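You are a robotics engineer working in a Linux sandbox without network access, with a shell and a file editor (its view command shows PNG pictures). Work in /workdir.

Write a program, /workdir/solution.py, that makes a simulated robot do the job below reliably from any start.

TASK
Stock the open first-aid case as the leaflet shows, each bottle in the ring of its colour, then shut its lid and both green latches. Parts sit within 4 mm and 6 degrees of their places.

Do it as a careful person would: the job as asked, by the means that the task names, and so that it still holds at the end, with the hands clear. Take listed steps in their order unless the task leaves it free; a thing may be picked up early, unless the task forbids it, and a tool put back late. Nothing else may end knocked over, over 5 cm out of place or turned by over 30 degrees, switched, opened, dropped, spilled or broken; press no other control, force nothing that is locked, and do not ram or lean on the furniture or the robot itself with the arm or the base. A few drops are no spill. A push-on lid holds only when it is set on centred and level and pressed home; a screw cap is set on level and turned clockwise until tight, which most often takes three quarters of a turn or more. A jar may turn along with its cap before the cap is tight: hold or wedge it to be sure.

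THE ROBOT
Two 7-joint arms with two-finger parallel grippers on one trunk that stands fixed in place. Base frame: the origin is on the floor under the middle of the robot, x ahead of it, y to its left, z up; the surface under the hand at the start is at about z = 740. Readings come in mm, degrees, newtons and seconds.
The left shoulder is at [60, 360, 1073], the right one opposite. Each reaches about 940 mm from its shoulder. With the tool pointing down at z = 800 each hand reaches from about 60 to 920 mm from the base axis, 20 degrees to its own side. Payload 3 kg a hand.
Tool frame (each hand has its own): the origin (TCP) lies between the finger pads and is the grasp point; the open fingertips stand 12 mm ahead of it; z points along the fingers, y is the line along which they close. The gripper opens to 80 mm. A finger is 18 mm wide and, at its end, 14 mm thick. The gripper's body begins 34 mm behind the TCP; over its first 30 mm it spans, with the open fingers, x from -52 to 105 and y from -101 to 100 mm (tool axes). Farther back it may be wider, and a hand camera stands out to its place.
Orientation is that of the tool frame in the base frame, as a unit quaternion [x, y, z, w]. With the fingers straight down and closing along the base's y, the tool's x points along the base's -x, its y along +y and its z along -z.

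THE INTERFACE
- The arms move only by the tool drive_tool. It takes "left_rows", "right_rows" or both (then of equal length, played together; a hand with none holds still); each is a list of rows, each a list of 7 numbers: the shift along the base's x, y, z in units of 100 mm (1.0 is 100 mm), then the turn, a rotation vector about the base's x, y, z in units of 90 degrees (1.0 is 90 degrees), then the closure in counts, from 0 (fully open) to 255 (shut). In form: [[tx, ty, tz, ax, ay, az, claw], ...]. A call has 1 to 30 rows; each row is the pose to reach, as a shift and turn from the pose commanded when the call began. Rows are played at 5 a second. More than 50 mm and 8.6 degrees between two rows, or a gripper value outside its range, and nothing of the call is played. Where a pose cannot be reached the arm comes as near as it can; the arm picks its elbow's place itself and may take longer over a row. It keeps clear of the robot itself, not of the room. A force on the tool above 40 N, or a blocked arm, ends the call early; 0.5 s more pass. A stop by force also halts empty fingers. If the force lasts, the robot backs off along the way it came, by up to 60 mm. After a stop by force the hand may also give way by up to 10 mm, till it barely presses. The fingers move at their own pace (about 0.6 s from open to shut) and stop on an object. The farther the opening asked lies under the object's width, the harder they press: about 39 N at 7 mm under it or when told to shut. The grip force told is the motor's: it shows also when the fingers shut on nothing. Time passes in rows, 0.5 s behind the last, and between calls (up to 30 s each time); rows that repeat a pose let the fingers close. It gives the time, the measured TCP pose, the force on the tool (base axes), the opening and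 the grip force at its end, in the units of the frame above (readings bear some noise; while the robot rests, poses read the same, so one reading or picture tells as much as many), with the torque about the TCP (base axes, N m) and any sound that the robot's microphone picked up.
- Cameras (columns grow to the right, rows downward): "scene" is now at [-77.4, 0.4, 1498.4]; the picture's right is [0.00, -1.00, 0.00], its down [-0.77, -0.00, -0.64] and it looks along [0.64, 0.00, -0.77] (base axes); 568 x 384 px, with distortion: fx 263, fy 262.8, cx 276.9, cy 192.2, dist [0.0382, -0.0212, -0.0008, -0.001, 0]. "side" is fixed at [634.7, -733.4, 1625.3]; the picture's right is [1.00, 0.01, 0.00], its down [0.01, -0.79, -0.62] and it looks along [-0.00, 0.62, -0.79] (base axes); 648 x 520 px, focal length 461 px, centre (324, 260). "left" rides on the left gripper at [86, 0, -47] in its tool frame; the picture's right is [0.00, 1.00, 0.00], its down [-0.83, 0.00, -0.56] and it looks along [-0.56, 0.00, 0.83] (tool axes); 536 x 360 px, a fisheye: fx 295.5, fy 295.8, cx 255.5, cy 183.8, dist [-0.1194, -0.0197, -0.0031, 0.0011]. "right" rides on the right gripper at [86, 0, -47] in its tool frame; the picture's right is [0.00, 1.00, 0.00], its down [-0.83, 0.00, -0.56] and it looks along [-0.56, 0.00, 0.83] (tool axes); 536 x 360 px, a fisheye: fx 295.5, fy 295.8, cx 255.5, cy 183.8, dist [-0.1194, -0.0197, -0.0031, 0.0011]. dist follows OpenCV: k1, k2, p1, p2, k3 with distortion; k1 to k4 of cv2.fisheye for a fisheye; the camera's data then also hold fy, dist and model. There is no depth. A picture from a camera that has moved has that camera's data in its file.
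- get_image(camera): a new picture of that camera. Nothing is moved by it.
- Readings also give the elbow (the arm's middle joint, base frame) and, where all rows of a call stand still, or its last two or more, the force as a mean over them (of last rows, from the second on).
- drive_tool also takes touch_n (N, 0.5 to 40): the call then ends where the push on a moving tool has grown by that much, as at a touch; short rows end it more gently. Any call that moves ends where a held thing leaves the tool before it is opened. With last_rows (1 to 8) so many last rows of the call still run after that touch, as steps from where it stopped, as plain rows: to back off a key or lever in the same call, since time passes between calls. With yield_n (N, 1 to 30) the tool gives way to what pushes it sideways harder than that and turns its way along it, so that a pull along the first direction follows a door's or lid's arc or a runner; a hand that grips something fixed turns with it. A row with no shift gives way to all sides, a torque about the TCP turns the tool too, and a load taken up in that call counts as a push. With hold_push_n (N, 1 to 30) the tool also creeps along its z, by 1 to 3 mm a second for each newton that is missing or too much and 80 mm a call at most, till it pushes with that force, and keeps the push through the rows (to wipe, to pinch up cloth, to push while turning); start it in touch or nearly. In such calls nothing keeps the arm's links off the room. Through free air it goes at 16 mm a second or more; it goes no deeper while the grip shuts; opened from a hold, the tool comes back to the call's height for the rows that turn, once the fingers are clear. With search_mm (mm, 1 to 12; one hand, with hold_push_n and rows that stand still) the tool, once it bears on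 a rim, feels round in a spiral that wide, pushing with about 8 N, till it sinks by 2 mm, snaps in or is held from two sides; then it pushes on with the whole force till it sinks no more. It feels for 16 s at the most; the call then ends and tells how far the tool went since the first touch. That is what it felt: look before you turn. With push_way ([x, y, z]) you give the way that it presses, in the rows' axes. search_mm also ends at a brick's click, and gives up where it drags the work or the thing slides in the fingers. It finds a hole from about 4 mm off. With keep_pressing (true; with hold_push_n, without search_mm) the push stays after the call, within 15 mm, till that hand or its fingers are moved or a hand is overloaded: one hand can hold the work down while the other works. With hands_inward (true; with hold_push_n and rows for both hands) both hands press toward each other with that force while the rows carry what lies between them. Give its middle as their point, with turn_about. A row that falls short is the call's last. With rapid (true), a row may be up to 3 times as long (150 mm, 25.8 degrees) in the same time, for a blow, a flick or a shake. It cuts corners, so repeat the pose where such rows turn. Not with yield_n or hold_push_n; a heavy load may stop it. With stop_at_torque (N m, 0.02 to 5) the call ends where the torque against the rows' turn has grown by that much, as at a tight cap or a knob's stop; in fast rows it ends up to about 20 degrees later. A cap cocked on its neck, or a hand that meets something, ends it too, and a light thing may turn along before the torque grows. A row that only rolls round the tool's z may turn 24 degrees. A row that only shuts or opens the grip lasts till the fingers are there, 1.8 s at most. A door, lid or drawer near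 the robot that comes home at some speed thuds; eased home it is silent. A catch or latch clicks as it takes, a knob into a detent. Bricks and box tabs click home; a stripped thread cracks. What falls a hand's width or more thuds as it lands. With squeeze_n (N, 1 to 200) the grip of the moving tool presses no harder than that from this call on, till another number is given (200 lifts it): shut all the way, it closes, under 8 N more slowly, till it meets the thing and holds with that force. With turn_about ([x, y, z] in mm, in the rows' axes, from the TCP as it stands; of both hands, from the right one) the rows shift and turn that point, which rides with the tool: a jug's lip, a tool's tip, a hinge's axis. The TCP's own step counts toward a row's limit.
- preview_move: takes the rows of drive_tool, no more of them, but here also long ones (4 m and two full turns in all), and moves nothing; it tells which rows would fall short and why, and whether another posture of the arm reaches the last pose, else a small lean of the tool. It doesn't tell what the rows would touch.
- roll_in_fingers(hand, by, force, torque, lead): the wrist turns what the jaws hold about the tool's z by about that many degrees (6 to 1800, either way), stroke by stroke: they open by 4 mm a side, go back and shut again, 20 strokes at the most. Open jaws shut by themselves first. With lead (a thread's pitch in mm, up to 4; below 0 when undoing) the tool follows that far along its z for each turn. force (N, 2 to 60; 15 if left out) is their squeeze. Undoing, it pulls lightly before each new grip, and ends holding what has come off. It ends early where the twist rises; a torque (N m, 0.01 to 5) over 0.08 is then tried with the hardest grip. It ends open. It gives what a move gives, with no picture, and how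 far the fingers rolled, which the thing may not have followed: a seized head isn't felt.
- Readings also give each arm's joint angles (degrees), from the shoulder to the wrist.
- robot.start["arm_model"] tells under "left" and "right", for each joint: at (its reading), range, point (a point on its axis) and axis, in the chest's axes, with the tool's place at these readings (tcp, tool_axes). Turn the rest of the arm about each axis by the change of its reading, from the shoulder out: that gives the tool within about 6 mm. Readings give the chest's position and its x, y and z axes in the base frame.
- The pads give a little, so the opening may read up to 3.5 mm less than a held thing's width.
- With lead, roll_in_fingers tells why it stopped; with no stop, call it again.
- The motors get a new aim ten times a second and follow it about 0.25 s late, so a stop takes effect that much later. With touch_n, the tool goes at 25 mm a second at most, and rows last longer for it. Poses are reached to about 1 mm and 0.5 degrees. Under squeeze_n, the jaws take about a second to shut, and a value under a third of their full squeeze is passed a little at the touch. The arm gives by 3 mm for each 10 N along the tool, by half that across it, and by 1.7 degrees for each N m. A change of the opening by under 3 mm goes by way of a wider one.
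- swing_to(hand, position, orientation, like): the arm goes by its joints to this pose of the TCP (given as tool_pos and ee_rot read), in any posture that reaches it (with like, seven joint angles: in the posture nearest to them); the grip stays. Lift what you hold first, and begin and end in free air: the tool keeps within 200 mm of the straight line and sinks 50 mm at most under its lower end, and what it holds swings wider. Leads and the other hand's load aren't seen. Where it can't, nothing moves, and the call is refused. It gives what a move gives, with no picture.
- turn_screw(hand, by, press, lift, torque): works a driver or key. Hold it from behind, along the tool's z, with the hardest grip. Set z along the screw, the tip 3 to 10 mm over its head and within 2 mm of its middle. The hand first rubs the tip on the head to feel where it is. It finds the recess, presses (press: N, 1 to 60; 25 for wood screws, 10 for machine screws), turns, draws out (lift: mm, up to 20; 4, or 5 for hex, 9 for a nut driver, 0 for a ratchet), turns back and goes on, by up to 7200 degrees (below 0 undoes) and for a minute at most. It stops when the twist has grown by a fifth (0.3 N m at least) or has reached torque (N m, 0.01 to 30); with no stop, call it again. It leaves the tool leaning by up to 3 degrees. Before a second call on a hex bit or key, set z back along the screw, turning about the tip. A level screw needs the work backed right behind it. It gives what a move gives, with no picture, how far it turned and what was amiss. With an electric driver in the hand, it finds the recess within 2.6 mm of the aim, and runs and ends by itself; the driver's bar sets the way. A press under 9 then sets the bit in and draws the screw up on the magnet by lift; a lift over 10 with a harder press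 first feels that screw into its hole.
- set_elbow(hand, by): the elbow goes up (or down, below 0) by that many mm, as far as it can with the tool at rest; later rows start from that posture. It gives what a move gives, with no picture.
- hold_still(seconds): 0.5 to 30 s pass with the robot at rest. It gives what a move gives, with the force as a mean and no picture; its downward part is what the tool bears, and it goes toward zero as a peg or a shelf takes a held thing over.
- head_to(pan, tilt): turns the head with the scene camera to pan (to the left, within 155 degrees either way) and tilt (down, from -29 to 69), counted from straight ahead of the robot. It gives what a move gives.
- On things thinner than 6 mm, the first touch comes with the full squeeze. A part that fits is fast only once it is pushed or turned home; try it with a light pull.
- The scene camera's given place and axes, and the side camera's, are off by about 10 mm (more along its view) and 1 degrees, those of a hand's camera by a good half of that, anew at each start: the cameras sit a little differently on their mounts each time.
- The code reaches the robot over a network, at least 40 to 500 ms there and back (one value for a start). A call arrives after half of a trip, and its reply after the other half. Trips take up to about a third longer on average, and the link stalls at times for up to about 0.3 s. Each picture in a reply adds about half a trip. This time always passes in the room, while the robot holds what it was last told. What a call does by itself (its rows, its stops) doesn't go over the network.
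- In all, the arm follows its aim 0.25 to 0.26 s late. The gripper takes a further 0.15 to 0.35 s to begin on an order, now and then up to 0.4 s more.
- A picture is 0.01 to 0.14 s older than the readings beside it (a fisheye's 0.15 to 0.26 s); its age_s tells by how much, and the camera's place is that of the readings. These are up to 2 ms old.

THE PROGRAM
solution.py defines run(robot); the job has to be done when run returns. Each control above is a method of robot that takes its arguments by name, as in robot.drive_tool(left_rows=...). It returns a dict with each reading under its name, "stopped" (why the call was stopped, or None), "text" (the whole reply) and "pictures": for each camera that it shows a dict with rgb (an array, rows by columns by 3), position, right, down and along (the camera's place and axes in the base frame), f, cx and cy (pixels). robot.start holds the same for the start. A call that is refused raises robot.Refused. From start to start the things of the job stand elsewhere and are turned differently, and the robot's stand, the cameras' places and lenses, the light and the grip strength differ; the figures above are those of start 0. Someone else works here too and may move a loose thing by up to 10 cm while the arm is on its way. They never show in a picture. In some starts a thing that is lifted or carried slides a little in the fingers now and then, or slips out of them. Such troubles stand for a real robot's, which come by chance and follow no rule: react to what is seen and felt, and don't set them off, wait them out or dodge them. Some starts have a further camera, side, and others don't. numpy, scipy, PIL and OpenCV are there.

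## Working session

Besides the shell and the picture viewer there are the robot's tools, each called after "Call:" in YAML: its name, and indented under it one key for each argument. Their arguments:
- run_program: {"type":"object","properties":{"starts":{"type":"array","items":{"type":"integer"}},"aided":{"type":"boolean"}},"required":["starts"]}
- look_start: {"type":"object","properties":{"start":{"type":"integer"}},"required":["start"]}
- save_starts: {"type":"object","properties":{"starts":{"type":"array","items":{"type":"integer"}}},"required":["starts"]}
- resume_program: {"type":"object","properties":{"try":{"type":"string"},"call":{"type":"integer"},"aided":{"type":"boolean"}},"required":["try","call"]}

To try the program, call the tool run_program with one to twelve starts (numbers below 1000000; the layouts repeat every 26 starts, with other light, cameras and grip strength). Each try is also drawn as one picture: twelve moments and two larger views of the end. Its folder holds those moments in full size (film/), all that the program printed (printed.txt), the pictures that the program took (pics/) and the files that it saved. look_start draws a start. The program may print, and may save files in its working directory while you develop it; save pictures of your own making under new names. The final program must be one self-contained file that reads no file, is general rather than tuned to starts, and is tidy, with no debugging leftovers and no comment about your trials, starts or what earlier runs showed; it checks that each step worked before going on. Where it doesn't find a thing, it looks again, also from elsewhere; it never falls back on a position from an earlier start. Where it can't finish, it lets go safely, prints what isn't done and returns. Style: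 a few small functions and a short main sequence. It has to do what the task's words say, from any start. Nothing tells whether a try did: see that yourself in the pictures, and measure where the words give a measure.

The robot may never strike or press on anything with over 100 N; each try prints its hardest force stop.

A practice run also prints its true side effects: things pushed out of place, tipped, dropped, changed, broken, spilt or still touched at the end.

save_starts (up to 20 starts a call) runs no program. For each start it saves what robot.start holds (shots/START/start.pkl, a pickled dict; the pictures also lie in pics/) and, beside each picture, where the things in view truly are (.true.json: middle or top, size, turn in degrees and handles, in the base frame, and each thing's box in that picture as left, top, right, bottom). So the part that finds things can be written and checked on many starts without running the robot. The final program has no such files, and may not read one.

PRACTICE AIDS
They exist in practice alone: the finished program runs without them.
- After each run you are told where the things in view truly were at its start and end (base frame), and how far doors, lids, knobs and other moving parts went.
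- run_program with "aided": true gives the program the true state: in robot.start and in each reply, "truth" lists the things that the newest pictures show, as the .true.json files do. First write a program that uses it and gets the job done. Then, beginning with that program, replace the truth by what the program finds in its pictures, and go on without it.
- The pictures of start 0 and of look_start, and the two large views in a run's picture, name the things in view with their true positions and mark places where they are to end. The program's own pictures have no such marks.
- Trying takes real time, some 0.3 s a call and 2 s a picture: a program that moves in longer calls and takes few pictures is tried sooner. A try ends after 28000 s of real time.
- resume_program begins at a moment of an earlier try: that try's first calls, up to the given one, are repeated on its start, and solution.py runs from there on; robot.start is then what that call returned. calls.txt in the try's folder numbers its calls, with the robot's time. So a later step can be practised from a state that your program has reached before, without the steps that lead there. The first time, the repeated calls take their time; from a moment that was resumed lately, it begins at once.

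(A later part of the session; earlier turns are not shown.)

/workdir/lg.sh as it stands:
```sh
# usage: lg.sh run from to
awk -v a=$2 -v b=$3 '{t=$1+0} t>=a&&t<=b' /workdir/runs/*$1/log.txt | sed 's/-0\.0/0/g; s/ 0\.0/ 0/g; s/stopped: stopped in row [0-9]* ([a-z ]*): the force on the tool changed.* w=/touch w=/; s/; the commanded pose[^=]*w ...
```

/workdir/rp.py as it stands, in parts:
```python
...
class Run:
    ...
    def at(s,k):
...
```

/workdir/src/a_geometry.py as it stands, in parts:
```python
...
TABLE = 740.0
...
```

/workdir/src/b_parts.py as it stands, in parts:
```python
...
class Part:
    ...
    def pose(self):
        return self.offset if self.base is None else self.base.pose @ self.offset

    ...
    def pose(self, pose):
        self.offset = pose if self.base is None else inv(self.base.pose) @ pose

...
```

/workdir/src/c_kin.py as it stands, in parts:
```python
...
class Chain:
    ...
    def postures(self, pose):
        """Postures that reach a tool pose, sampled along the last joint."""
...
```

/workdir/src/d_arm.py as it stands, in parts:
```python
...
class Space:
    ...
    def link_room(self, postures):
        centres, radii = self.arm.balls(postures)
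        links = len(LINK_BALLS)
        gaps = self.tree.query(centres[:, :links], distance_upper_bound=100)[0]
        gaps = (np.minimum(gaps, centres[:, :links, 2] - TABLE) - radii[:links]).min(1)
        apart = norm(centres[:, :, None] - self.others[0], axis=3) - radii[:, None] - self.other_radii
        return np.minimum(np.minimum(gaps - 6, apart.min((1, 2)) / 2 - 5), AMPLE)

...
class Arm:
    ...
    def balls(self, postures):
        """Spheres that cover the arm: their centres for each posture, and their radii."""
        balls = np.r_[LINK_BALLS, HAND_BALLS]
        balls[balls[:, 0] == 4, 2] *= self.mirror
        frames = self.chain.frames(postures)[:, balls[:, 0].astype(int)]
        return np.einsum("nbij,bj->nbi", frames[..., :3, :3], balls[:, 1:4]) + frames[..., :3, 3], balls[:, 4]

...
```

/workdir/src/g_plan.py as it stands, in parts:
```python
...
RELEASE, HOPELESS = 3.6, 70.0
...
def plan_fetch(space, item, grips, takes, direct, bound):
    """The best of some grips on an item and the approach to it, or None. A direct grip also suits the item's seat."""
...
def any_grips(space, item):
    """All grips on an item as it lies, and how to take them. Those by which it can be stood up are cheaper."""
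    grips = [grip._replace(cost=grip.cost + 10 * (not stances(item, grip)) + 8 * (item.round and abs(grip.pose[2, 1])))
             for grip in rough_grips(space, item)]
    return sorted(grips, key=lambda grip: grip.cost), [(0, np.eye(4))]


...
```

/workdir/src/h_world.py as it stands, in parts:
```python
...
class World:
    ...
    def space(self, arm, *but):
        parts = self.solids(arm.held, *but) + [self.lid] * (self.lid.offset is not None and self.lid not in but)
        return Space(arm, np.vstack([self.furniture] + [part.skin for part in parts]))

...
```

Call:
run_program:
  starts: [54,55,56,58,62,63,64,65,72,77,79,61]
  aided: true

```text
start 54: the program ran to its end; ended at 1888 s after 953 calls; force stops 0; side effects: none; picture: runs/029_start54/film.png
truly, at the start (base frame, mm): first-aid case middle [527.0, 71.0, 780.0], turned 172.0 degrees; low divider middle [811.0, 394.0, 767.0], turned -97.0 degrees; tall divider middle [861.0, 388.0, 780.0], turned -97.0 degrees; chest syrup carton middle [669.0, 571.0, 760.0], turned -127.0 degrees; blue wipes pack middle [822.0, 568.0, 754.0], turned 148.0 degrees; spirit bottle middle [742.0, -251.0, 798.0], turned -44.0 degrees; lotion bottle middle [754.0, -162.0, 789.0], turned -12.0 degrees; saline bottle middle [704.0, -396.0, 788.0], turned 117.0 degrees; iodine bottle middle [895.0, -353.0, 784.0], turned -174.0 degrees; bottle carrier middle [885.0, 39.0, 784.0], turned 179.0 degrees; sleeved gauze bandage middle [620.0, -152.0, 754.0], turned 179.0 degrees; sleeved gauze bandage middle [671.0, -145.0, 754.0], turned 180.0 degrees; pink strapping roll middle [657.0, -266.0, 752.0], turned 90.0 degrees; pink strapping roll middle [662.0, -334.0, 752.0], turned 158.0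 degrees; blue strapping roll middle [422.0, -263.0, 752.0], turned 46.0 degrees; blue strapping roll middle [777.0, 70.0, 752.0], turned 33.0 degrees
truly, at the end (base frame, mm): first-aid case middle [530.0, 73.0, 780.0], turned 171.0 degrees; low divider middle [581.0, 67.0, 765.0], turned 81.0 degrees; tall divider middle [496.0, 80.0, 778.0], turned -99.0 degrees; chest syrup carton middle [622.0, 62.0, 764.0], turned 172.0 degrees; blue wipes pack middle [541.0, 75.0, 758.0], turned 171.0 degrees; spirit bottle middle [458.0, 35.0, 806.0], turned 127.0 degrees; lotion bottle middle [433.0, 142.0, 797.0], turned -6.0 degrees; saline bottle middle [415.0, 67.0, 796.0], turned -178.0 degrees; iodine bottle middle [476.0, 110.0, 792.0], turned 12.0 degrees; bottle carrier middle [445.0, 89.0, 788.0], turned 171.0 degrees; sleeved gauze bandage middle [638.0, 59.0, 806.0], turned 171.0 degrees; sleeved gauze bandage middle [597.0, 66.0, 806.0], turned 171.0 degrees; pink strapping roll middle [537.0, 126.0, 804.0], turned 36.0 degrees; pink strapping roll middle [537.0, 126.0, 829.0], turned -135.0 degrees; blue strapping roll middle [522.0, 27.0, 804.0], turned 112.0 degrees; blue strapping roll middle [523.0, 27.0, 829.0], turned 55.0 degrees
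990s #183 ! the tray is not where it was
The case is stocked and latched.
END 1888 real 1594 cpu 201 open: []

start 55: the program ran to its end; ended at 1856 s after 1005 calls; force stops 0; side effects: none; picture: runs/029_start55/film.png
truly, at the start (base frame, mm): first-aid case middle [444.0, -5.0, 780.0], turned -138.0 degrees; low divider middle [705.0, 234.0, 767.0], turned -122.0 degrees; tall divider middle [747.0, 208.0, 780.0], turned -122.0 degrees; chest syrup carton middle [558.0, 455.0, 760.0], turned -146.0 degrees; blue wipes pack middle [735.0, 489.0, 754.0], turned -78.0 degrees; spirit bottle middle [725.0, -300.0, 798.0], turned 123.0 degrees; lotion bottle middle [633.0, -402.0, 789.0], turned 108.0 degrees; saline bottle middle [845.0, -323.0, 788.0], turned 144.0 degrees; iodine bottle middle [526.0, -476.0, 784.0], turned -52.0 degrees; bottle carrier middle [871.0, -133.0, 784.0], turned 47.0 degrees; sleeved gauze bandage middle [506.0, -245.0, 754.0], turned 180.0 degrees; sleeved gauze bandage middle [657.0, -194.0, 754.0], turned 179.0 degrees; pink strapping roll middle [404.0, -363.0, 752.0], turned -87.0 degrees; pink strapping roll middle [575.0, -282.0, 752.0], turned -174.0 degrees; blue strapping roll middle [860.0, -460.0, 752.0], turned 49.0 degrees; blue strapping roll middle [737.0, -68.0, 752.0], turned 166.0 degrees
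truly, at the end (base frame, mm): first-aid case middle [444.0, -4.0, 780.0], turned -138.0 degrees; low divider middle [481.0, 33.0, 765.0], turned 132.0 degrees; tall divider middle [417.0, -26.0, 778.0], turned 132.0 degrees; chest syrup carton middle [513.0, 61.0, 764.0], turned -138.0 degrees; blue wipes pack middle [450.0, 5.0, 758.0], turned -138.0 degrees; spirit bottle middle [430.0, -84.0, 806.0], turned 1.0 degrees; lotion bottle middle [330.0, -37.0, 797.0], turned -165.0 degrees; saline bottle middle [377.0, -98.0, 796.0], turned 52.0 degrees; iodine bottle middle [382.0, -23.0, 792.0], turned 20.0 degrees; bottle carrier middle [380.0, -61.0, 788.0], turned -138.0 degrees; sleeved gauze bandage middle [524.0, 70.0, 806.0], turned 43.0 degrees; sleeved gauze bandage middle [494.0, 44.0, 806.0], turned 43.0 degrees; pink strapping roll middle [409.0, 34.0, 804.0], turned -59.0 degrees; pink strapping roll middle [409.0, 33.0, 829.0], turned -162.0 degrees; blue strapping roll middle [476.0, -39.0, 829.0], turned -29.0 degrees; blue strapping roll middle [476.0, -39.0, 804.0], turned -17.0 degrees
The case is stocked and latched.
END 1856 real 1756 cpu 263 open: []

start 56: the program ran to its end; ended at 1195 s after 442 calls; force stops 0; side effects: none; picture: runs/029_start56/film.png
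truly, at the start (base frame, mm): first-aid case middle [629.0, 44.0, 780.0], turned 84.0 degrees; low divider middle [703.0, 298.0, 767.0], turned -81.0 degrees; tall divider middle [752.0, 306.0, 780.0], turned -81.0 degrees; chest syrup carton middle [630.0, 566.0, 760.0], turned 102.0 degrees; blue wipes pack middle [727.0, 443.0, 754.0], turned 108.0 degrees; spirit bottle middle [883.0, -384.0, 798.0], turned 156.0 degrees; lotion bottle middle [711.0, -332.0, 789.0], turned 4.0 degrees; saline bottle middle [875.0, -306.0, 788.0], turned -58.0 degrees; iodine bottle middle [807.0, -306.0, 784.0], turned -46.0 degrees; bottle carrier middle [887.0, -97.0, 784.0], turned 15.0 degrees; sleeved gauze bandage middle [499.0, -186.0, 754.0], turned 174.0 degrees; sleeved gauze bandage middle [591.0, -189.0, 754.0], turned -179.0 degrees; pink strapping roll middle [769.0, -150.0, 752.0], turned 134.0 degrees; pink strapping roll middle [632.0, -396.0, 752.0], turned -172.0 degrees; blue strapping roll middle [547.0, -350.0, 752.0], turned -150.0 degrees; blue strapping roll middle [738.0, -253.0, 752.0], turned 162.0 degrees
truly, at the end (base frame, mm): first-aid case middle [630.0, 45.0, 780.0], turned 84.0 degrees; low divider middle [627.0, -7.0, 765.0], turned 174.0 degrees; tall divider middle [636.0, 79.0, 778.0], turned 174.0 degrees; chest syrup carton middle [623.0, -48.0, 764.0], turned -96.0 degrees; blue wipes pack middle [631.0, 31.0, 758.0], turned 82.0 degrees; spirit bottle middle [883.0, -384.0, 798.0], turned 156.0 degrees; lotion bottle middle [711.0, -332.0, 789.0], turned 4.0 degrees; saline bottle middle [875.0, -306.0, 788.0], turned -58.0 degrees; iodine bottle middle [807.0, -306.0, 784.0], turned -46.0 degrees; bottle carrier middle [887.0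, -97.0, 784.0], turned 15.0 degrees; sleeved gauze bandage middle [499.0, -186.0, 754.0], turned 174.0 degrees; sleeved gauze bandage middle [591.0, -189.0, 754.0], turned -179.0 degrees; pink strapping roll middle [769.0, -150.0, 752.0], turned 134.0 degrees; pink strapping roll middle [632.0, -396.0, 752.0], turned -172.0 degrees; blue strapping roll middle [547.0, -350.0, 752.0], turned -150.0 degrees; blue strapping roll middle [738.0, -253.0, 752.0], turned 162.0 degrees
587s #76 ! the wipes pack cannot be found or got at
Not done: placing the wipes pack, placing the bottle carrier, placing the iodine bottle, placing the saline bottle, placing the lotion bottle, placing the spirit bottle, placing the tray, placing the gauze bandage, placing the gauze bandage, placing the blue roll, placing the pink roll, placing the blue roll, placing the pink roll, placing the beige roll, shutting the lid, shutting the left latch, shutting the right latch
END 1195 real 2073 cpu 863 open: ['wipes pack', 'bottle carrier', 'iodine bottle']

start 58: the program ran to its end; ended at 2073 s after 1090 calls; force stops 0; side effects: none; picture: runs/029_start58/film.png
truly, at the start (base frame, mm): first-aid case middle [479.0, -48.0, 780.0], turned 172.0 degrees; low divider middle [725.0, 296.0, 767.0], turned -101.0 degrees; tall divider middle [774.0, 287.0, 780.0], turned -101.0 degrees; chest syrup carton middle [498.0, 418.0, 760.0], turned -100.0 degrees; blue wipes pack middle [681.0, 485.0, 754.0], turned -39.0 degrees; spirit bottle middle [798.0, -383.0, 798.0], turned -88.0 degrees; lotion bottle middle [743.0, -272.0, 789.0], turned -85.0 degrees; saline bottle middle [899.0, -338.0, 788.0], turned -166.0 degrees; iodine bottle middle [697.0, -453.0,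 784.0], turned 165.0 degrees; bottle carrier middle [785.0, -49.0, 784.0], turned 166.0 degrees; sleeved gauze bandage middle [494.0, -237.0, 754.0], turned 167.0 degrees; sleeved gauze bandage middle [616.0, -289.0, 754.0], turned 174.0 degrees; pink strapping roll middle [617.0, -418.0, 752.0], turned -158.0 degrees; pink strapping roll middle [418.0, -426.0, 752.0], turned -170.0 degrees; blue strapping roll middle [384.0, -198.0, 752.0], turned -157.0 degrees; blue strapping roll middle [396.0, -268.0, 752.0], turned -89.0 degrees
truly, at the end (base frame, mm): first-aid case middle [559.0, 37.0, 780.0], turned -169.0 degrees; low divider middle [610.0, 50.0, 765.0], turned 101.0 degrees; tall divider middle [525.0, 33.0, 778.0], turned -79.0 degrees; chest syrup carton middle [651.0, 57.0, 764.0], turned -169.0 degrees; blue wipes pack middle [569.0, 41.0, 758.0], turned -169.0 degrees; spirit bottle middle [505.0, -22.0, 806.0], turned -17.0 degrees; lotion bottle middle [444.0, 70.0, 797.0], turned -31.0 degrees; saline bottle middle [454.0, -7.0, 796.0], turned 70.0 degrees; iodine bottle middle [496.0, 54.0, 792.0], turned -154.0 degrees; bottle carrier middle [475.0, 24.0, 788.0], turned -169.0 degrees; sleeved gauze bandage middle [666.0, 59.0, 806.0], turned -169.0 degrees; sleeved gauze bandage middle [627.0, 52.0, 806.0], turned -169.0 degrees; pink strapping roll middle [549.0, 87.0, 829.0], turned -101.0 degrees; pink strapping roll middle [549.0, 87.0, 804.0], turned -113.0 degrees; blue strapping roll middle [569.0, -10.0, 829.0], turned 110.0 degrees; blue strapping roll middle [569.0, -11.0, 804.0], turned 71.0 degrees
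605s #97 ! a swing was stopped: stopped (right hand): the held thing left the tool; the commanded p
The case is stocked and latched.
END 2073 real 1853 cpu 254 open: []

start 62: the program ran to its end; ended at 1586 s after 889 calls; force stops 0; side effects: none; picture: runs/029_start62/film.png
truly, at the start (base frame, mm): first-aid case middle [594.0, 27.0, 780.0], turned -3.0 degrees; low divider middle [763.0, 289.0, 767.0], turned -72.0 degrees; tall divider middle [810.0, 304.0, 780.0], turned -72.0 degrees; chest syrup carton middle [578.0, 459.0, 760.0], turned -129.0 degrees; blue wipes pack middle [746.0, 464.0, 754.0], turned -11.0 degrees; spirit bottle middle [462.0, -463.0, 798.0], turned 127.0 degrees; lotion bottle middle [748.0, -338.0, 789.0], turned 133.0 degrees; saline bottle middle [378.0, -238.0, 788.0], turned 96.0 degrees; iodine bottle middle [647.0, -351.0, 784.0], turned 13.0 degrees; bottle carrier middle [891.0, -141.0, 784.0], turned 72.0 degrees; sleeved gauze bandage middle [509.0, -242.0, 754.0], turned -168.0 degrees; sleeved gauze bandage middle [702.0, -217.0, 754.0], turned 149.0 degrees; pink strapping roll middle [485.0, -110.0, 752.0], turned -80.0 degrees; pink strapping roll middle [597.0, -480.0, 752.0], turned 157.0 degrees; blue strapping roll middle [594.0, -160.0, 752.0], turned 139.0 degrees; blue strapping roll middle [515.0, -347.0, 752.0], turned 149.0 degrees
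truly, at the end (base frame, mm): first-aid case middle [597.0, 22.0, 780.0], turned -2.0 degrees; low divider middle [544.0, 21.0, 765.0], turned -92.0 degrees; tall divider middle [631.0, 19.0, 778.0], turned -92.0 degrees; chest syrup carton middle [502.0, 23.0, 764.0], turned 178.0 degrees; blue wipes pack middle [587.0, 20.0, 758.0], turned 174.0 degrees; spirit bottle middle [663.0, 70.0, 806.0], turned 80.0 degrees; lotion bottle middle [702.0, -34.0, 797.0], turned 130.0 degrees; saline bottle middle [711.0, 42.0, 796.0], turned -87.0 degrees; iodine bottle middle [655.0, -7.0, 792.0], turned -4.0 degrees; bottle carrier middle [683.0, 17.0, 788.0], turned -2.0 degrees; sleeved gauze bandage middle [487.0, 25.0, 806.0], turned -2.0 degrees; sleeved gauze bandage middle [529.0, 22.0, 806.0], turned 178.0 degrees; pink strapping roll middle [596.0, -30.0, 829.0], turned -83.0 degrees; pink strapping roll middle [595.0, -31.0, 804.0], turned -161.0 degrees; blue strapping roll middle [598.0, 69.0, 829.0], turned 166.0 degrees; blue strapping roll middle [600.0, 69.0, 804.0], turned -153.0 degrees
The case is stocked and latched.
END 1586 real 1409 cpu 187 open: []

start 63: the program ran to its end; ended at 1657 s after 976 calls; force stops 0; side effects: none; picture: runs/029_start63/film.png
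truly, at the start (base frame, mm): first-aid case middle [593.0, 45.0, 780.0], turned -100.0 degrees; low divider middle [694.0, 320.0, 767.0], turned -70.0 degrees; tall divider middle [741.0, 337.0, 780.0], turned -70.0 degrees; chest syrup carton middle [406.0, 477.0, 760.0], turned 1.0 degrees; blue wipes pack middle [688.0, 504.0, 754.0], turned -30.0 degrees; spirit bottle middle [624.0, -148.0, 798.0], turned -89.0 degrees; lotion bottle middle [580.0, -385.0, 789.0], turned -103.0 degrees; saline bottle middle [693.0, -212.0, 788.0], turned -86.0 degrees; iodine bottle middle [919.0, -225.0, 784.0], turned -33.0 degrees; bottle carrier middle [849.0, -106.0, 784.0], turned -72.0 degrees; sleeved gauze bandage middle [503.0, -225.0, 754.0], turned 164.0 degrees; sleeved gauze bandage middle [571.0, -195.0, 754.0], turned 180.0 degrees; pink strapping roll middle [355.0, -276.0, 752.0], turned -173.0 degrees; pink strapping roll middle [809.0, -326.0, 752.0], turned 139.0 degrees; blue strapping roll middle [740.0, -310.0, 752.0], turned -144.0 degrees; blue strapping roll middle [432.0, -94.0, 752.0], turned -53.0 degrees
truly, at the end (base frame, mm): first-aid case middle [588.0, 48.0, 780.0], turned -99.0 degrees; low divider middle [595.0, 99.0, 765.0], turned -9.0 degrees; tall divider middle [581.0, 14.0, 778.0], turned 171.0 degrees; chest syrup carton middle [602.0, 142.0, 764.0], turned -98.0 degrees; blue wipes pack middle [589.0, 58.0, 758.0], turned -99.0 degrees; spirit bottle middle [627.0, -24.0, 806.0], turned -158.0 degrees; lotion bottle middle [520.0, -51.0, 797.0], turned -52.0 degrees; saline bottle middle [595.0, -69.0, 796.0], turned -50.0 degrees; iodine bottle middle [552.0, -7.0, 792.0], turned 34.0 degrees; bottle carrier middle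 [574.0, -38.0, 788.0], turned -99.0 degrees; sleeved gauze bandage middle [597.0, 117.0, 806.0], turned -99.0 degrees; sleeved gauze bandage middle [604.0, 157.0, 806.0], turned -99.0 degrees; pink strapping roll middle [538.0, 56.0, 804.0], turned 137.0 degrees; pink strapping roll middle [538.0, 56.0, 829.0], turned -155.0 degrees; blue strapping roll middle [637.0, 41.0, 829.0], turned -122.0 degrees; blue strapping roll middle [636.0, 41.0, 804.0], turned -167.0 degrees
488s #77 ! there is no clear way for the arm
1374s #292 ! a move was stopped: stopped in row 1 (right hand): the held thing left the tool; the c
The case is stocked and latched.
END 1657 real 1624 cpu 227 open: []

start 64: the program ran to its end; ended at 1814 s after 946 calls; force stops 0; side effects: none; picture: runs/029_start64/film.png
truly, at the start (base frame, mm): first-aid case middle [400.0, -52.0, 780.0], turned 7.0 degrees; low divider middle [698.0, 100.0, 767.0], turned -102.0 degrees; tall divider middle [746.0, 90.0, 780.0], turned -102.0 degrees; chest syrup carton middle [484.0, 362.0, 760.0], turned -73.0 degrees; blue wipes pack middle [653.0, 442.0, 754.0], turned -100.0 degrees; spirit bottle middle [905.0, -405.0, 798.0], turned -159.0 degrees; lotion bottle middle [664.0, -430.0, 789.0], turned -168.0 degrees; saline bottle middle [580.0, -180.0, 788.0], turned 177.0 degrees; iodine bottle middle [761.0, -430.0, 784.0], turned 175.0 degrees; bottle carrier middle [770.0, -151.0, 784.0], turned 81.0 degrees; sleeved gauze bandage middle [437.0, -253.0, 754.0], turned -167.0 degrees; sleeved gauze bandage middle [503.0, -333.0, 754.0], turned 180.0 degrees; pink strapping roll middle [376.0, -429.0, 752.0], turned -94.0 degrees; pink strapping roll middle [610.0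, -312.0, 752.0], turned -99.0 degrees; blue strapping roll middle [635.0, -40.0, 752.0], turned 168.0 degrees; blue strapping roll middle [673.0, -266.0, 752.0], turned 122.0 degrees
truly, at the end (base frame, mm): first-aid case middle [396.0, -57.0, 780.0], turned 7.0 degrees; low divider middle [344.0, -66.0, 765.0], turned 97.0 degrees; tall divider middle [430.0, -55.0, 778.0], turned -83.0 degrees; chest syrup carton middle [303.0, -70.0, 764.0], turned -173.0 degrees; blue wipes pack middle [385.0, -60.0, 758.0], turned -173.0 degrees; spirit bottle middle [454.0, -1.0, 806.0], turned -77.0 degrees; lotion bottle middle [507.0, -97.0, 797.0], turned -161.0 degrees; saline bottle middle [504.0, -20.0, 796.0], turned -131.0 degrees; iodine bottle middle [457.0, -78.0, 792.0], turned -133.0 degrees; bottle carrier middle [480.0, -49.0, 788.0], turned 7.0 degrees; sleeved gauze bandage middle [327.0, -66.0, 806.0], turned 7.0 degrees; sleeved gauze bandage middle [287.0, -71.0, 806.0], turned -173.0 degrees; pink strapping roll middle [400.0, -107.0, 804.0], turned -8.0 degrees; pink strapping roll middle [401.0, -108.0, 829.0], turned -62.0 degrees; blue strapping roll middle [389.0, -9.0, 829.0], turned 145.0 degrees; blue strapping roll middle [389.0, -9.0, 804.0], turned 159.0 degrees
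1627s #317 ! there is no clear way for the arm
Stopped: there is no clear way for the arm
Not done: shutting the right latch
END 1813 real 1658 cpu 249 open: []

start 65: the program ran to its end; ended at 1623 s after 911 calls; force stops 0; side effects: none; picture: runs/029_start65/film.png
truly, at the start (base frame, mm): first-aid case middle [417.0, -21.0, 780.0], turned 160.0 degrees; low divider middle [667.0, 240.0, 767.0], turned -95.0 degrees; tall divider middle [717.0, 236.0, 780.0], turned -95.0 degrees; chest syrup carton middle [561.0, 432.0, 760.0], turned -53.0 degrees; blue wipes pack middle [733.0, 447.0, 754.0], turned 163.0 degrees; spirit bottle middle [837.0, -521.0, 798.0], turned -41.0 degrees; lotion bottle middle [651.0, -493.0, 789.0], turned 13.0 degrees; saline bottle middle [695.0, -312.0, 788.0], turned -24.0 degrees; iodine bottle middle [382.0, -353.0, 784.0], turned 180.0 degrees; bottle carrier middle [731.0, -43.0, 784.0], turned -89.0 degrees; sleeved gauze bandage middle [523.0, -287.0, 754.0], turned -179.0 degrees; sleeved gauze bandage middle [604.0, -330.0, 754.0], turned -156.0 degrees; pink strapping roll middle [423.0, -225.0, 752.0], turned 51.0 degrees; pink strapping roll middle [761.0, -271.0, 752.0], turned -85.0 degrees; blue strapping roll middle [661.0, -229.0, 752.0], turned 173.0 degrees; blue strapping roll middle [764.0, -539.0, 752.0], turned 7.0 degrees
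truly, at the end (base frame, mm): first-aid case middle [421.0, -20.0, 780.0], turned 161.0 degrees; low divider middle [471.0, -36.0, 765.0], turned 71.0 degrees; tall divider middle [390.0, -6.0, 778.0], turned -109.0 degrees; chest syrup carton middle [513.0, -50.0, 764.0], turned 161.0 degrees; blue wipes pack middle [433.0, -21.0, 758.0], turned -19.0 degrees; spirit bottle middle [344.0, -44.0, 806.0], turned 149.0 degrees; lotion bottle middle [340.0, 66.0, 797.0], turned 83.0 degrees; saline bottle middle [308.0, -4.0, 796.0], turned 32.0 degrees; iodine bottle middle [376.0, 27.0, 792.0], turned -170.0 degrees; bottle carrier middle [342.0, 11.0, 788.0], turned 160.0 degrees; sleeved gauze bandage middle [524.0, -55.0, 806.0], turned 161.0 degrees; sleeved gauze bandage middle [486.0, -42.0, 806.0], turned -19.0 degrees; pink strapping roll middle [439.0, 28.0, 829.0], turned -163.0 degrees; pink strapping roll middle [439.0, 29.0, 804.0], turned -15.0 degrees; blue strapping roll middle [405.0, -66.0, 829.0], turned -146.0 degrees; blue strapping roll middle [405.0, -66.0, 804.0], turned 62.0 degrees
The case is stocked and latched.
END 1623 real 1430 cpu 167 open: []

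start 72: the program ran to its end; ended at 1682 s after 979 calls; force stops 0; side effects: none; picture: runs/029_start72/film.png
truly, at the start (base frame, mm): first-aid case middle [444.0, -16.0, 780.0], turned -2.0 degrees; low divider middle [697.0, 136.0, 767.0], turned -88.0 degrees; tall divider middle [747.0, 137.0, 780.0], turned -88.0 degrees; chest syrup carton middle [472.0, 377.0, 760.0], turned -102.0 degrees; blue wipes pack middle [703.0, 357.0, 754.0], turned 54.0 degrees; spirit bottle middle [730.0, -80.0, 798.0], turned 137.0 degrees; lotion bottle middle [340.0, -519.0, 789.0], turned -144.0 degrees; saline bottle middle [528.0, -412.0, 788.0], turned -149.0 degrees; iodine bottle middle [685.0, -359.0, 784.0], turned -33.0 degrees; bottle carrier middle [756.0, -198.0, 784.0], turned 110.0 degrees; sleeved gauze bandage middle [511.0, -202.0, 754.0], turned 171.0 degrees; sleeved gauze bandage middle [615.0, -308.0, 754.0], turned 175.0 degrees; pink strapping roll middle [378.0, -154.0, 752.0], turned -43.0 degrees; pink strapping roll middle [702.0, -527.0, 752.0], turned 162.0 degrees; blue strapping roll middle [588.0, -181.0, 752.0], turned 74.0 degrees; blue strapping roll middle [579.0, -483.0, 752.0], turned 62.0 degrees
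truly, at the end (base frame, mm): first-aid case middle [445.0, -17.0, 780.0], turned -2.0 degrees; low divider middle [392.0, -18.0, 765.0], turned -92.0 degrees; tall divider middle [479.0, -22.0, 778.0], turned 88.0 degrees; chest syrup carton middle [350.0, -17.0, 764.0], turned 178.0 degrees; blue wipes pack middle [435.0, -21.0, 758.0], turned 0.0 degrees; spirit bottle middle [509.0, 28.0, 806.0], turned -180.0 degrees; lotion bottle middle [549.0, -75.0, 797.0], turned -100.0 degrees; saline bottle middle [556.0, 1.0, 796.0], turned -97.0 degrees; iodine bottle middle [502.0, -48.0, 792.0], turned -20.0 degrees; bottle carrier middle [529.0, -23.0, 788.0], turned -2.0 degrees; sleeved gauze bandage middle [336.0, -16.0, 806.0], turned 178.0 degrees; sleeved gauze bandage middle [377.0, -19.0, 806.0], turned -2.0 degrees; pink strapping roll middle [445.0, -70.0, 829.0], turned -75.0 degrees; pink strapping roll middle [444.0, -70.0, 804.0], turned -170.0 degrees; blue strapping roll middle [447.0, 30.0, 829.0], turned 117.0 degrees; blue strapping roll middle [447.0, 30.0, 804.0], turned 150.0 degrees
615s #110 ! a swing was stopped: stopped (right hand): the held thing left the tool; the commanded 
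The case is stocked and latched.
END 1682 real 1546 cpu 209 open: []

start 77: the program ran to its end; ended at 2072 s after 1105 calls; force stops 0; side effects: none; picture: runs/029_start77/film.png
truly, at the start (base frame, mm): first-aid case middle [632.0, -63.0, 780.0], turned -179.0 degrees; low divider middle [729.0, 186.0, 767.0], turned -91.0 degrees; tall divider middle [779.0, 184.0, 780.0], turned -91.0 degrees; chest syrup carton middle [481.0, 358.0, 760.0], turned -87.0 degrees; blue wipes pack middle [697.0, 422.0, 754.0], turned 24.0 degrees; spirit bottle middle [767.0, -419.0, 798.0], turned 78.0 degrees; lotion bottle middle [846.0, -470.0, 789.0], turned 56.0 degrees; saline bottle middle [657.0, -463.0, 788.0], turned 113.0 degrees; iodine bottle middle [592.0, -479.0, 784.0], turned -51.0 degrees; bottle carrier middle [880.0, -176.0, 784.0], turned 3.0 degrees; sleeved gauze bandage middle [497.0, -320.0, 754.0], turned 168.0 degrees; sleeved gauze bandage middle [569.0, -314.0, 754.0], turned -173.0 degrees; pink strapping roll middle [364.0, -193.0, 752.0], turned 172.0 degrees; pink strapping roll middle [345.0, -322.0, 752.0], turned -26.0 degrees; blue strapping roll middle [676.0, -296.0, 752.0], turned 59.0 degrees; blue strapping roll middle [323.0, -435.0, 752.0], turned 164.0 degrees
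truly, at the end (base frame, mm): first-aid case middle [628.0, -25.0, 780.0], turned -178.0 degrees; low divider middle [680.0, -20.0, 765.0], turned 92.0 degrees; tall divider middle [593.0, -24.0, 778.0], turned -88.0 degrees; chest syrup carton middle [722.0, -20.0, 764.0], turned -179.0 degrees; blue wipes pack middle [637.0, -21.0, 758.0], turned -180.0 degrees; spirit bottle middle [565.0, -76.0, 806.0], turned -130.0 degrees; lotion bottle middle [519.0, 24.0, 797.0], turned 95.0 degrees; saline bottle middle [516.0, -53.0, 796.0], turned -169.0 degrees; iodine bottle middle [567.0, 1.0, 792.0], turned -77.0 degrees; bottle carrier middle [541.0, -25.0, 788.0], turned -178.0 degrees; sleeved gauze bandage middle [697.0, -20.0, 806.0], turned -179.0 degrees; sleeved gauze bandage middle [737.0, -21.0, 806.0], turned -179.0 degrees; pink strapping roll middle [626.0, 27.0, 829.0], turned 159.0 degrees; pink strapping roll middle [626.0, 27.0, 804.0], turned -95.0 degrees; blue strapping roll middle [629.0, -72.0, 829.0], turned -180.0 degrees; blue strapping roll middle [629.0, -72.0, 804.0], turned -135.0 degrees
364s #55 ! the wipes pack is not where it was
608s #92 ! a move was stopped: stopped in row 5 (right hand): the held thing left the tool; the com
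794s #132 ! a move was stopped: stopped in row 1 (right hand): the held thing left the tool; the co
1197s #203 ! a swing was stopped: stopped (right hand): the held thing left the tool; the commanded
1752s #315 ! a move was stopped: stopped in row 5 (left hand): the held thing left the tool; the co
The case is stocked and latched.
END 2072 real 1892 cpu 268 open: []

start 79: the program ran to its end; ended at 1844 s after 1091 calls; force stops 0; side effects: none; picture: runs/029_start79/film.png
truly, at the start (base frame, mm): first-aid case middle [397.0, -54.0, 780.0], turned 39.0 degrees; low divider middle [725.0, 216.0, 767.0], turned -113.0 degrees; tall divider middle [771.0, 196.0, 780.0], turned -113.0 degrees; chest syrup carton middle [566.0, 400.0, 760.0], turned -48.0 degrees; blue wipes pack middle [757.0, 421.0, 754.0], turned -155.0 degrees; spirit bottle middle [589.0, -485.0, 798.0], turned -5.0 degrees; lotion bottle middle [808.0, -380.0, 789.0], turned -135.0 degrees; saline bottle middle [653.0, -472.0, 788.0], turned -24.0 degrees; iodine bottle middle [951.0, -351.0, 784.0], turned -142.0 degrees; bottle carrier middle [861.0, -40.0, 784.0], turned -25.0 degrees; sleeved gauze bandage middle [505.0, -306.0, 754.0], turned 167.0 degrees; sleeved gauze bandage middle [595.0, -326.0, 754.0], turned 176.0 degrees; pink strapping roll middle [658.0, -361.0, 752.0], turned -124.0 degrees; pink strapping roll middle [505.0, -413.0, 752.0], turned 23.0 degrees; blue strapping roll middle [361.0, -264.0, 752.0], turned 59.0 degrees; blue strapping roll middle [341.0, -395.0, 752.0], turned 1.0 degrees
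truly, at the end (base frame, mm): first-aid case middle [400.0, -54.0, 780.0], turned 39.0 degrees; low divider middle [361.0, -90.0, 765.0], turned 129.0 degrees; tall divider middle [428.0, -35.0, 778.0], turned -51.0 degrees; chest syrup carton middle [327.0, -116.0, 764.0], turned -141.0 degrees; blue wipes pack middle [392.0, -65.0, 758.0], turned 39.0 degrees; spirit bottle middle [417.0, 23.0, 806.0], turned 133.0 degrees; lotion bottle middle [515.0, -29.0, 797.0], turned -140.0 degrees; saline bottle middle [471.0, 33.0, 796.0], turned -45.0 degrees; iodine bottle middle [462.0, -41.0, 792.0], turned 78.0 degrees; bottle carrier middle [466.0, -3.0, 788.0], turned 39.0 degrees; sleeved gauze bandage middle [349.0, -100.0, 806.0], turned -141.0 degrees; sleeved gauze bandage middle [317.0, -125.0, 806.0], turned -141.0 degrees; pink strapping roll middle [433.0, -96.0, 804.0], turned -115.0 degrees; pink strapping roll middle [432.0, -95.0, 829.0], turned 62.0 degrees; blue strapping roll middle [370.0, -19.0, 829.0], turned 98.0 degrees; blue strapping roll middle [370.0, -18.0, 804.0], turned -72.0 degrees
402s #61 ! a swing was stopped: stopped (left hand): the held thing left the tool; the commanded po
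1353s #273 ! the pink roll is not where it was
The case is stocked and latched.
END 1844 real 1721 cpu 216 open: []

start 61: the program ran to its end; ended at 2502 s after 1268 calls; force stops 0; side effects: none; picture: runs/029_start61/film.png
truly, at the start (base frame, mm): first-aid case middle [640.0, -7.0, 780.0], turned 178.0 degrees; low divider middle [786.0, 219.0, 767.0], turned -109.0 degrees; tall divider middle [833.0, 202.0, 780.0], turned -109.0 degrees; chest syrup carton middle [559.0, 464.0, 760.0], turned 17.0 degrees; blue wipes pack middle [767.0, 488.0, 754.0], turned 155.0 degrees; spirit bottle middle [504.0, -382.0, 798.0], turned -72.0 degrees; lotion bottle middle [824.0, -245.0, 789.0], turned 6.0 degrees; saline bottle middle [732.0, -306.0, 788.0], turned -25.0 degrees; iodine bottle middle [669.0, -436.0, 784.0], turned -50.0 degrees; bottle carrier middle [940.0, -175.0, 784.0], turned -159.0 degrees; sleeved gauze bandage middle [569.0, -213.0, 754.0], turned 177.0 degrees; sleeved gauze bandage middle [659.0, -234.0, 754.0], turned -170.0 degrees; pink strapping roll middle [741.0, -218.0, 752.0], turned -179.0 degrees; pink strapping roll middle [403.0, -411.0, 752.0], turned 99.0 degrees; blue strapping roll middle [454.0, -137.0, 752.0], turned -179.0 degrees; blue strapping roll middle [600.0, -490.0, 752.0], turned 133.0 degrees
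truly, at the end (base frame, mm): first-aid case middle [521.0, 153.0, 780.0], turned 158.0 degrees; low divider middle [570.0, 134.0, 765.0], turned 68.0 degrees; tall divider middle [490.0, 168.0, 778.0], turned -112.0 degrees; chest syrup carton middle [609.0, 117.0, 764.0], turned -23.0 degrees; blue wipes pack middle [531.0, 150.0, 758.0], turned -22.0 degrees; spirit bottle middle [442.0, 132.0, 806.0], turned 176.0 degrees; lotion bottle middle [441.0, 243.0, 797.0], turned 74.0 degrees; saline bottle middle [407.0, 173.0, 796.0], turned 28.0 degrees; iodine bottle middle [475.0, 202.0, 792.0], turned -144.0 degrees; bottle carrier middle [441.0, 187.0, 788.0], turned 158.0 degrees; sleeved gauze bandage middle [585.0, 129.0, 806.0], turned 158.0 degrees; sleeved gauze bandage middle [623.0, 113.0, 806.0], turned 158.0 degrees; pink strapping roll middle [541.0, 201.0, 829.0], turned -157.0 degrees; pink strapping roll middle [541.0, 200.0, 804.0], turned 125.0 degrees; blue strapping roll middle [503.0, 108.0, 829.0], turned -80.0 degrees; blue strapping roll middle [503.0, 108.0, 804.0], turned -174.0 degrees
720s #99 ! a swing was stopped: stopped (right hand): the held thing left the tool; the commanded p
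1114s #179 ! a move was stopped: stopped in row 12 (right hand): the arm was blocked (forearm on so
1700s #280 ! the gauze bandage is not where it was
The case is stocked and latched.
END 2502 real 2115 cpu 301 open: []
```

```bash
cd /workdir; sh lg.sh 029_start56 400 660 130 | grep -v "spot case" | tail -14; echo; sh lg.sh 029_start64 1560 1900 150 | tail -12; echo;  sh lg.sh 029_start61 1060 1130 330 | tail -5
```

```text
461s #60 grip syrup carton 50.50 [0.6 -0.4 0.1 -0.1 -0.1 -0.1] 191
474s #62 load syrup carton 0.69 0.69 [-0.1 0 0.1 0.1 0 -0.1] err[0 -0.1 -0.3]
480s #64 load syrup carton 0.76 0.76 [0.1 0 0 0 0 0] err[0.5 0 0.4]
490s #66 load syrup carton 0.79 0.79 [0.1 0 0 0.1 0.1 0] err[0.1 0 -0.7]
490s #67 down syrup carton 2 28.11 [0.0 0 0 0 0 0] 03 0.87
498s #69 insp syrup carton 0.70 0.85 [3.6 2.0 0 0 0 0] [6.2 0] 0.75 err[0.5 0.5 0.3]
517s #70 spot syrup carton 0.64 [-1.4 -0.1 0 0 0 0.3] err[-0.9 0.4 0.3]
525s touch w=0.0 at [661.2, -39.2, 796.1]
528s #71 drag syrup carton [1.4 -6.0 0 0 0 0] None
531s #73 spot syrup carton 0.65 [0.3 2.5 0 0 0 -0.4] err[-1.1 0.6 0.3]
587s #75 seek wipes pack False 0.77 [-0.3 1.3 -6.3] 05 False err[-0.7 0.1 0.7]
587s #76 TROUBLE case the wipes pack cannot be found or got at
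637s #78 seek wipes pack False 0.77 [-0.2 0 -6.3] 05 False err[-0.9 0.1 0.7]
637s #79 TROUBLE case the wipes pack cannot be found or got at

1715s #328 TROUBLE case there is no clear way for the arm
1723s #329 TROUBLE case there is no clear way for the arm
1731s #330 TROUBLE case there is no clear way for the arm
1739s #331 TROUBLE case there is no clear way for the arm
1748s #332 TROUBLE case there is no clear way for the arm
1756s #333 TROUBLE case there is no clear way for the arm
1765s #334 TROUBLE case there is no clear way for the arm
1773s #335 TROUBLE case there is no clear way for the arm
1782s #336 TROUBLE case there is no clear way for the arm
1790s #337 TROUBLE case there is no clear way for the arm
1798s #338 TROUBLE case there is no clear way for the arm
1806s #339 TROUBLE case there is no clear way for the arm

1114s heard: click
1114s stopped: stopped in row 12 (right hand): the arm was blocked (forearm on something outside) w=49.0 at [489.5, -270.2, 814.8]
1114s #179 TROUBLE case a move was stopped: stopped in row 12 (right hand): the arm was blocked (forearm on something outside); the commanded pose is now the measured one
1119s #180 watch gauze bandage 09
1119s #181 plan iodine bottle right any 25.08 [0.0 5.8 8.6]
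```

```bash
cd /workdir && sh lg.sh 029_start56 330 445 130 | grep -v "spot case" | tail -9; echo; sh lg.sh 029_start64 1540 1640 250 | tail -7; tail -4 runs/029_start64/calls.txt; echo;  sh lg.sh 029_start61 700 1330 150 | grep "iodine\|TROU\|heard\|way"; cat > t15.py <<'E'
from rp import *
R=Run('029_start61');w,p,V=R.at(179);a=w.arms[1];print(a.posture,a.pose[:3,3],a.pose[:3,2],w.lid_angle,w.latch_angles)
s=w.space(a);c,r=a.balls(a.posture[None]);d=s.tree.query(c[0])[0]-r;print(d.round(),(c[0,:,2]-TABLE-r).round())
E
python t15.py
```

```text
339s #48 load wipes pack 0.77 0.77 [0.1 0 0 0 0.1 0] err[0.0 0.3 -0.4]
348s #50 load wipes pack 0.76 0.76 [0.1 0 0 0 0.1 0] err[0.1 0.6 -0.1]
348s #51 down wipes pack 2 37.50 [0.0 0 0 0 0 0] -0.22 0.68
356s #53 insp wipes pack 0.69 0.84 [-4.3 0.4 0 0 0 -2.2] [6.2 2.2] 0.78 err[-0.3 0 0.7]
398s #54 spot syrup carton 0.57 [0.9 -1.3 0 0 0 0.1] err[0.4 -0.2 0]
406s touch w=0.0 at [630.3, 566.6, 792.2]
410s #55 drag syrup carton [0.0 -45.0 0 0 0 0] None
413s #56 spot syrup carton 0.37 [1.8 13.4 0 0 0 -1.5] err[0.2 0.2 0]
413s #57 plan syrup carton left direct 23.61 [0.0 0 41.1]

1581s #312 home case [-80.6 -115.0 87.8] 45.20
1602s #313 refused left [-17.4 -25.6 89.2 113.4 4.6 72.2 101.2] [-47.6 -37.8 115.9 99.4 13.3 68.6 99.0] it found no way there; nothing moved
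1607s #314 refused left [-17.6 -25.8 89.4 113.4 4.7 72.2 101.3] [-47.6 -37.8 115.9 99.4 13.3 68.6 99.0] it found no way there; nothing moved
1617s #315 spot case 0.37 [-0.1 -1.1 0 0 0 -0.1] err[0.9 3.6 0.2]
1617s #316 lid case 1.34 00 [78.0 12.0]
1627s #317 TROUBLE case there is no clear way for the arm
1627s #318 TROUBLE case there is no clear way for the arm
935 1808.9 s drive_tool
936 1810.4 s drive_tool
937 1812.1 s drive_tool
938 1813.4 s drive_tool

700s #96 spot iodine bottle 0.44 [0.7 -0.2 0 0 0 0] err[0.1 0.1 0]
705s #97 spot iodine bottle 0.36 [0.3 0.2 0 0 0 0] err[0.4 0.3 0]
712s #98 grip iodine bottle 24.70 [0.1 -0.1 -0.1 0.1 -0.1 0] 200
720s heard: thud
720s #99 TROUBLE case a swing was stopped: stopped (right hand): the held thing left the tool; the commanded pose is now the measured one
747s #101 seek iodine bottle True 0.18 [-53.9 28.2 26.6] 0.68 False err[-6.0 258.9 309.3]
800s #102 sweep iodine bottle []
1090s #176 plan iodine bottle right any 24.98 [0.0 5.8 8.6]
1110s #177 spot iodine bottle 0.41 [0.7 -2.3 0 0 0 -0.9] err[0.5 -1.0 -0.5]
1114s heard: click
1114s #179 TROUBLE case a move was stopped: stopped in row 12 (right hand): the arm was blocked (forearm on something outside); the commanded pose is 
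1119s #181 plan iodine bottle right any 25.08 [0.0 5.8 8.6]
1137s #182 spot iodine bottle 0.40 [0.0 2.7 0 0 0 1.3] err[-0.1 0.9 -0.5]
1143s #184 spot iodine bottle 0.32 [0 -0.7 0 0 0 -0.3] err[0.1 0.5 -0.5]
1151s #185 grip iodine bottle 31.30 [-0.1 0.4 0.1 0 -0.2 0] 132
1156s #186 meet iodine bottle 30 61 9.75
1198s #187 load iodine bottle 0.62 0.62 [-0.2 -0.1 0 -0.1 -0.2 0] err[0.2 0.1 -0.5]
1214s #188 grip iodine bottle 25.00 [0.4 0.3 -0.5 -0.2 -0.1 0] 177
1244s #189 load iodine bottle 0.55 0.58 [-0.7 -0.5 -0.6 0 -0.3 0] err[0.5 0 0.2]
1258s #192 load iodine bottle 0.71 0.71 [0.2 0.5 0.1 0 0.1 0.2] err[1.0 -0.6 0.4]
1265s #195 load iodine bottle 0.61 0.61 [0.0 0.4 -0.1 0.1 -0.3 0.2] err[0.5 -0.5 0.2]
1279s #196 met iodine bottle [-27.3 -25.7 21.6] [-0.2 -0.1 0.1] [0.1 0 -0.2] [-0.3 -0.4 0.1]
1289s #197 met iodine bottle [-27.6 -25.8 19.5] [-0.7 0.1 0.4] [0.0 0.3 0] [-1.0 0.2 0.4]
1299s #200 load iodine bottle 0.69 0.69 [0.1 0.4 -0.1 0 -0.3 0.2] err[0.6 -0.5 0.6]
1299s #201 down iodine bottle 18 -1 [0.6 -0.4 0 0 0 0] 1.96 2.07
1308s #204 insp iodine bottle 0.51 0.66 [3.5 1.0 0 0 0 0] [3.7 0] 0.57 err[-1.0 -0.4 -0.4]
1308s #205 plan iodine bottle left direct 11.94 [0.0 0 80.0]
1320s #206 spot iodine bottle 0.50 [1.2 1.0 0 0 0 0] err[0.2 0.6 -0.4]
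1324s #207 spot iodine bottle 0.41 [0.8 -0.2 0 0 0 0] err[1.1 0.4 -0.4]
[-115.3  -27.   127.6  138.4   49.    46.3 -171.4] [ 489.5 -270.2  814.8] [-0.2   0.17 -0.97] 105.0 [np.float64(67.5), np.float64(67.5)]
[258. 271. 307. 247. 213. 174. 124.  85.  49.   3. -29.  18.  38.  27.  72.  36.  11.  59. -24.   1.  32.] [374. 472. 547. 508. 485. 439. 395. 370. 335. 289. 245. 245. 243. 234. 259. 212. 153.  79.  81.  45.  75.]
```

```bash
cd /workdir && sed -n '/^class Chain/,$p' src/c_kin.py; cat > t15.py <<'E'
from rp import *
R=Run('029_start61');w,p,V=R.at(176);a=w.arms[1];s=w.space(a,p)
g,ap=plan_fetch(s,p,*any_grips(s,p),False,HOPELESS);print(ap.cost,ap.shifts);print(ap.postures[::3],s.link_room(ap.postures))
for k in (177,178,179):
    w,_,V=R.at(k);print(R.rec[k]['line'][:50],a.posture,a.pose[:3,3],w.space(a).link_room(a.posture[None]))
print(a.chain.limits if hasattr(a.chain,'limits') else '')
E
python t15.py
```

```text
class Chain:
    """Forward and inverse kinematics of one arm. A posture is seven angles as the robot reads them."""

    def __init__(self, start, side):
        model = start["arm_model"][side]
        mirror = 1 if side == "right" else -1
        self.signs = np.array([mirror, 1, mirror, -1, mirror, -1, mirror])
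        self.zeros = np.array([0, 0, 0, 0, 0, 180, 0])
        self.shoulder = np.add(start["chest position"], model["point"][0]).round()
        self.low, self.high = np.array(model["range"]).T

    def frames(self, postures):
        """The poses of the seven links and the tool, for each posture."""
        radians = np.radians(np.atleast_2d(postures) * self.signs + self.zeros)
        poses = [shift(*self.shoulder)]
        for index in range(7):
            poses.append(poses[-1] @ joint_pose(index, radians[:, index]))
        return np.stack(poses[1:] + [poses[-1] @ FLANGE_TO_TOOL], axis=1)

    def tool(self, posture):
        return self.frames(posture)[0, -1]

    def slack(self, postures):
        """How far the joint nearest to its end is from it."""
        return np.minimum(postures - self.low, self.high - postures).min(axis=-1)

    def postures(self, pose):
        """Postures that reach a tool pose, sampled along the last joint."""
        roll = np.radians(np.tile(np.arange(self.low[6], self.high[6], 4.0), 2) * self.signs[6])
        wrist = pose @ inv(FLANGE_TO_TOOL) @ inv(joint_pose(6, roll))
        back = (inv(wrist) @ np.r_[self.shoulder, 1])[:, :3]
        upper, fore = np.hypot(316, 82.5), np.hypot(384, 82.5)
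        with np.errstate(invalid="ignore"):
            bend = np.arccos(((back ** 2).sum(1) - upper ** 2 - fore ** 2) / (2 * upper * fore))
            elbow = -bend - np.arctan2(82.5, 316) - np.arctan2(82.5, 384)
            across = 82.5 - 82.5 * np.cos(elbow) - 316 * np.sin(elbow)
            along = 82.5 * np.sin(elbow) - 316 * np.cos(elbow) - 384
            twist = np.arcsin(back[:, 2] / across)
        twist[len(twist) // 2:] = np.pi - twist[len(twist) // 2:]
        nod = np.arctan2(along, across * np.cos(twist)) - np.arctan2(back[:, 1], back[:, 0])
        lower = joint_pose(3, elbow) @ joint_pose(4, twist) @ joint_pose(5, nod)
        top = wrist[:, :3, :3] @ lower[:, :3, :3].transpose(0, 2, 1)
        first = np.c_[np.arctan2(top[:, 1, 2], top[:, 0, 2]), np.arccos(np.clip(top[:, 2, 2], -1, 1)),
                      np.arctan2(top[:, 2, 1], -top[:, 2, 0]), elbow, twist, nod, roll]
        second = first * [1, -1, 1, 1, 1, 1, 1] + [np.pi, 0, np.pi, 0, 0, 0, 0]
        found = (np.degrees(np.r_[first, second]) - self.zeros) * self.signs
        found = (found[np.isfinite(found).all(1)] - self.low) % 360 + self.low
        return found[self.slack(found) > 3]

    def follow(self, posture, goal):
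        """The postures that the arm passes when the tool is driven straight to a pose, or None."""
        start = self.tool(posture)
        whole = step_to(start, goal)
        count = int(max(norm(whole[:3]) / 12, norm(whole[3:]) / 4)) + 1
        path = [np.array(posture, float)]
        for share in np.arange(1, count + 1) / count:
            posture, aim = path[-1], nudged(start, whole * share)
            for _ in range(8):
                frames = self.frames(posture)[0]
                miss = step_to(frames[-1], aim)
                if norm(miss) < 0.3:
                    break
                axes = frames[:7, :3, 2] * self.signs[:, None]
                levers = np.cross(axes, frames[-1, :3, 3] - frames[:7, :3, 3]) / 1000
                change = np.linalg.pinv(np.c_[levers, axes].T) @ np.r_[np.degrees(miss[:3] / 1000), miss[3:]]
                posture = posture + change / max(1, abs(change).max() / 8)
            if norm(miss) > 0.5 or self.slack(posture) < 1.5:
                return None
            path.append(posture)


24.977008057873476 [array([ 14.69, -10.61,  95.61]), array([ 0.,  0., 28.])]
[[ -57.59   22.19   62.63  140.64  -14.9    41.49 -126.68]
 [ -51.43   26.39   55.62  141.38  -20.39   36.93 -122.88]
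 [ -45.52   30.56   48.78  141.45  -25.64   32.55 -119.23]
 [ -41.02   34.48   43.14  140.    -29.68   29.74 -117.  ]] [17.28 11.92  7.62  5.07  4.37  4.56  4.95  7.05  9.24 11.33]
1110s #177 spot iodine bottle 0.41 [0.7 -2.3 -0.0  [-110.3  -20.6  119.7  138.8   38.9   49.4 -165.5] [ 493.7 -278.   857.6] [5.43]
1110s #178 watch gauze bandage 0.10 [-110.3  -20.6  119.7  138.8   38.9   49.4 -165.5] [ 493.7 -278.   857.6] [5.43]
1114s #179 TROUBLE case a move was stopped: stoppe [-115.3  -27.   127.6  138.4   49.    46.3 -171.4] [ 489.5 -270.2  814.8] [-34.96]
```

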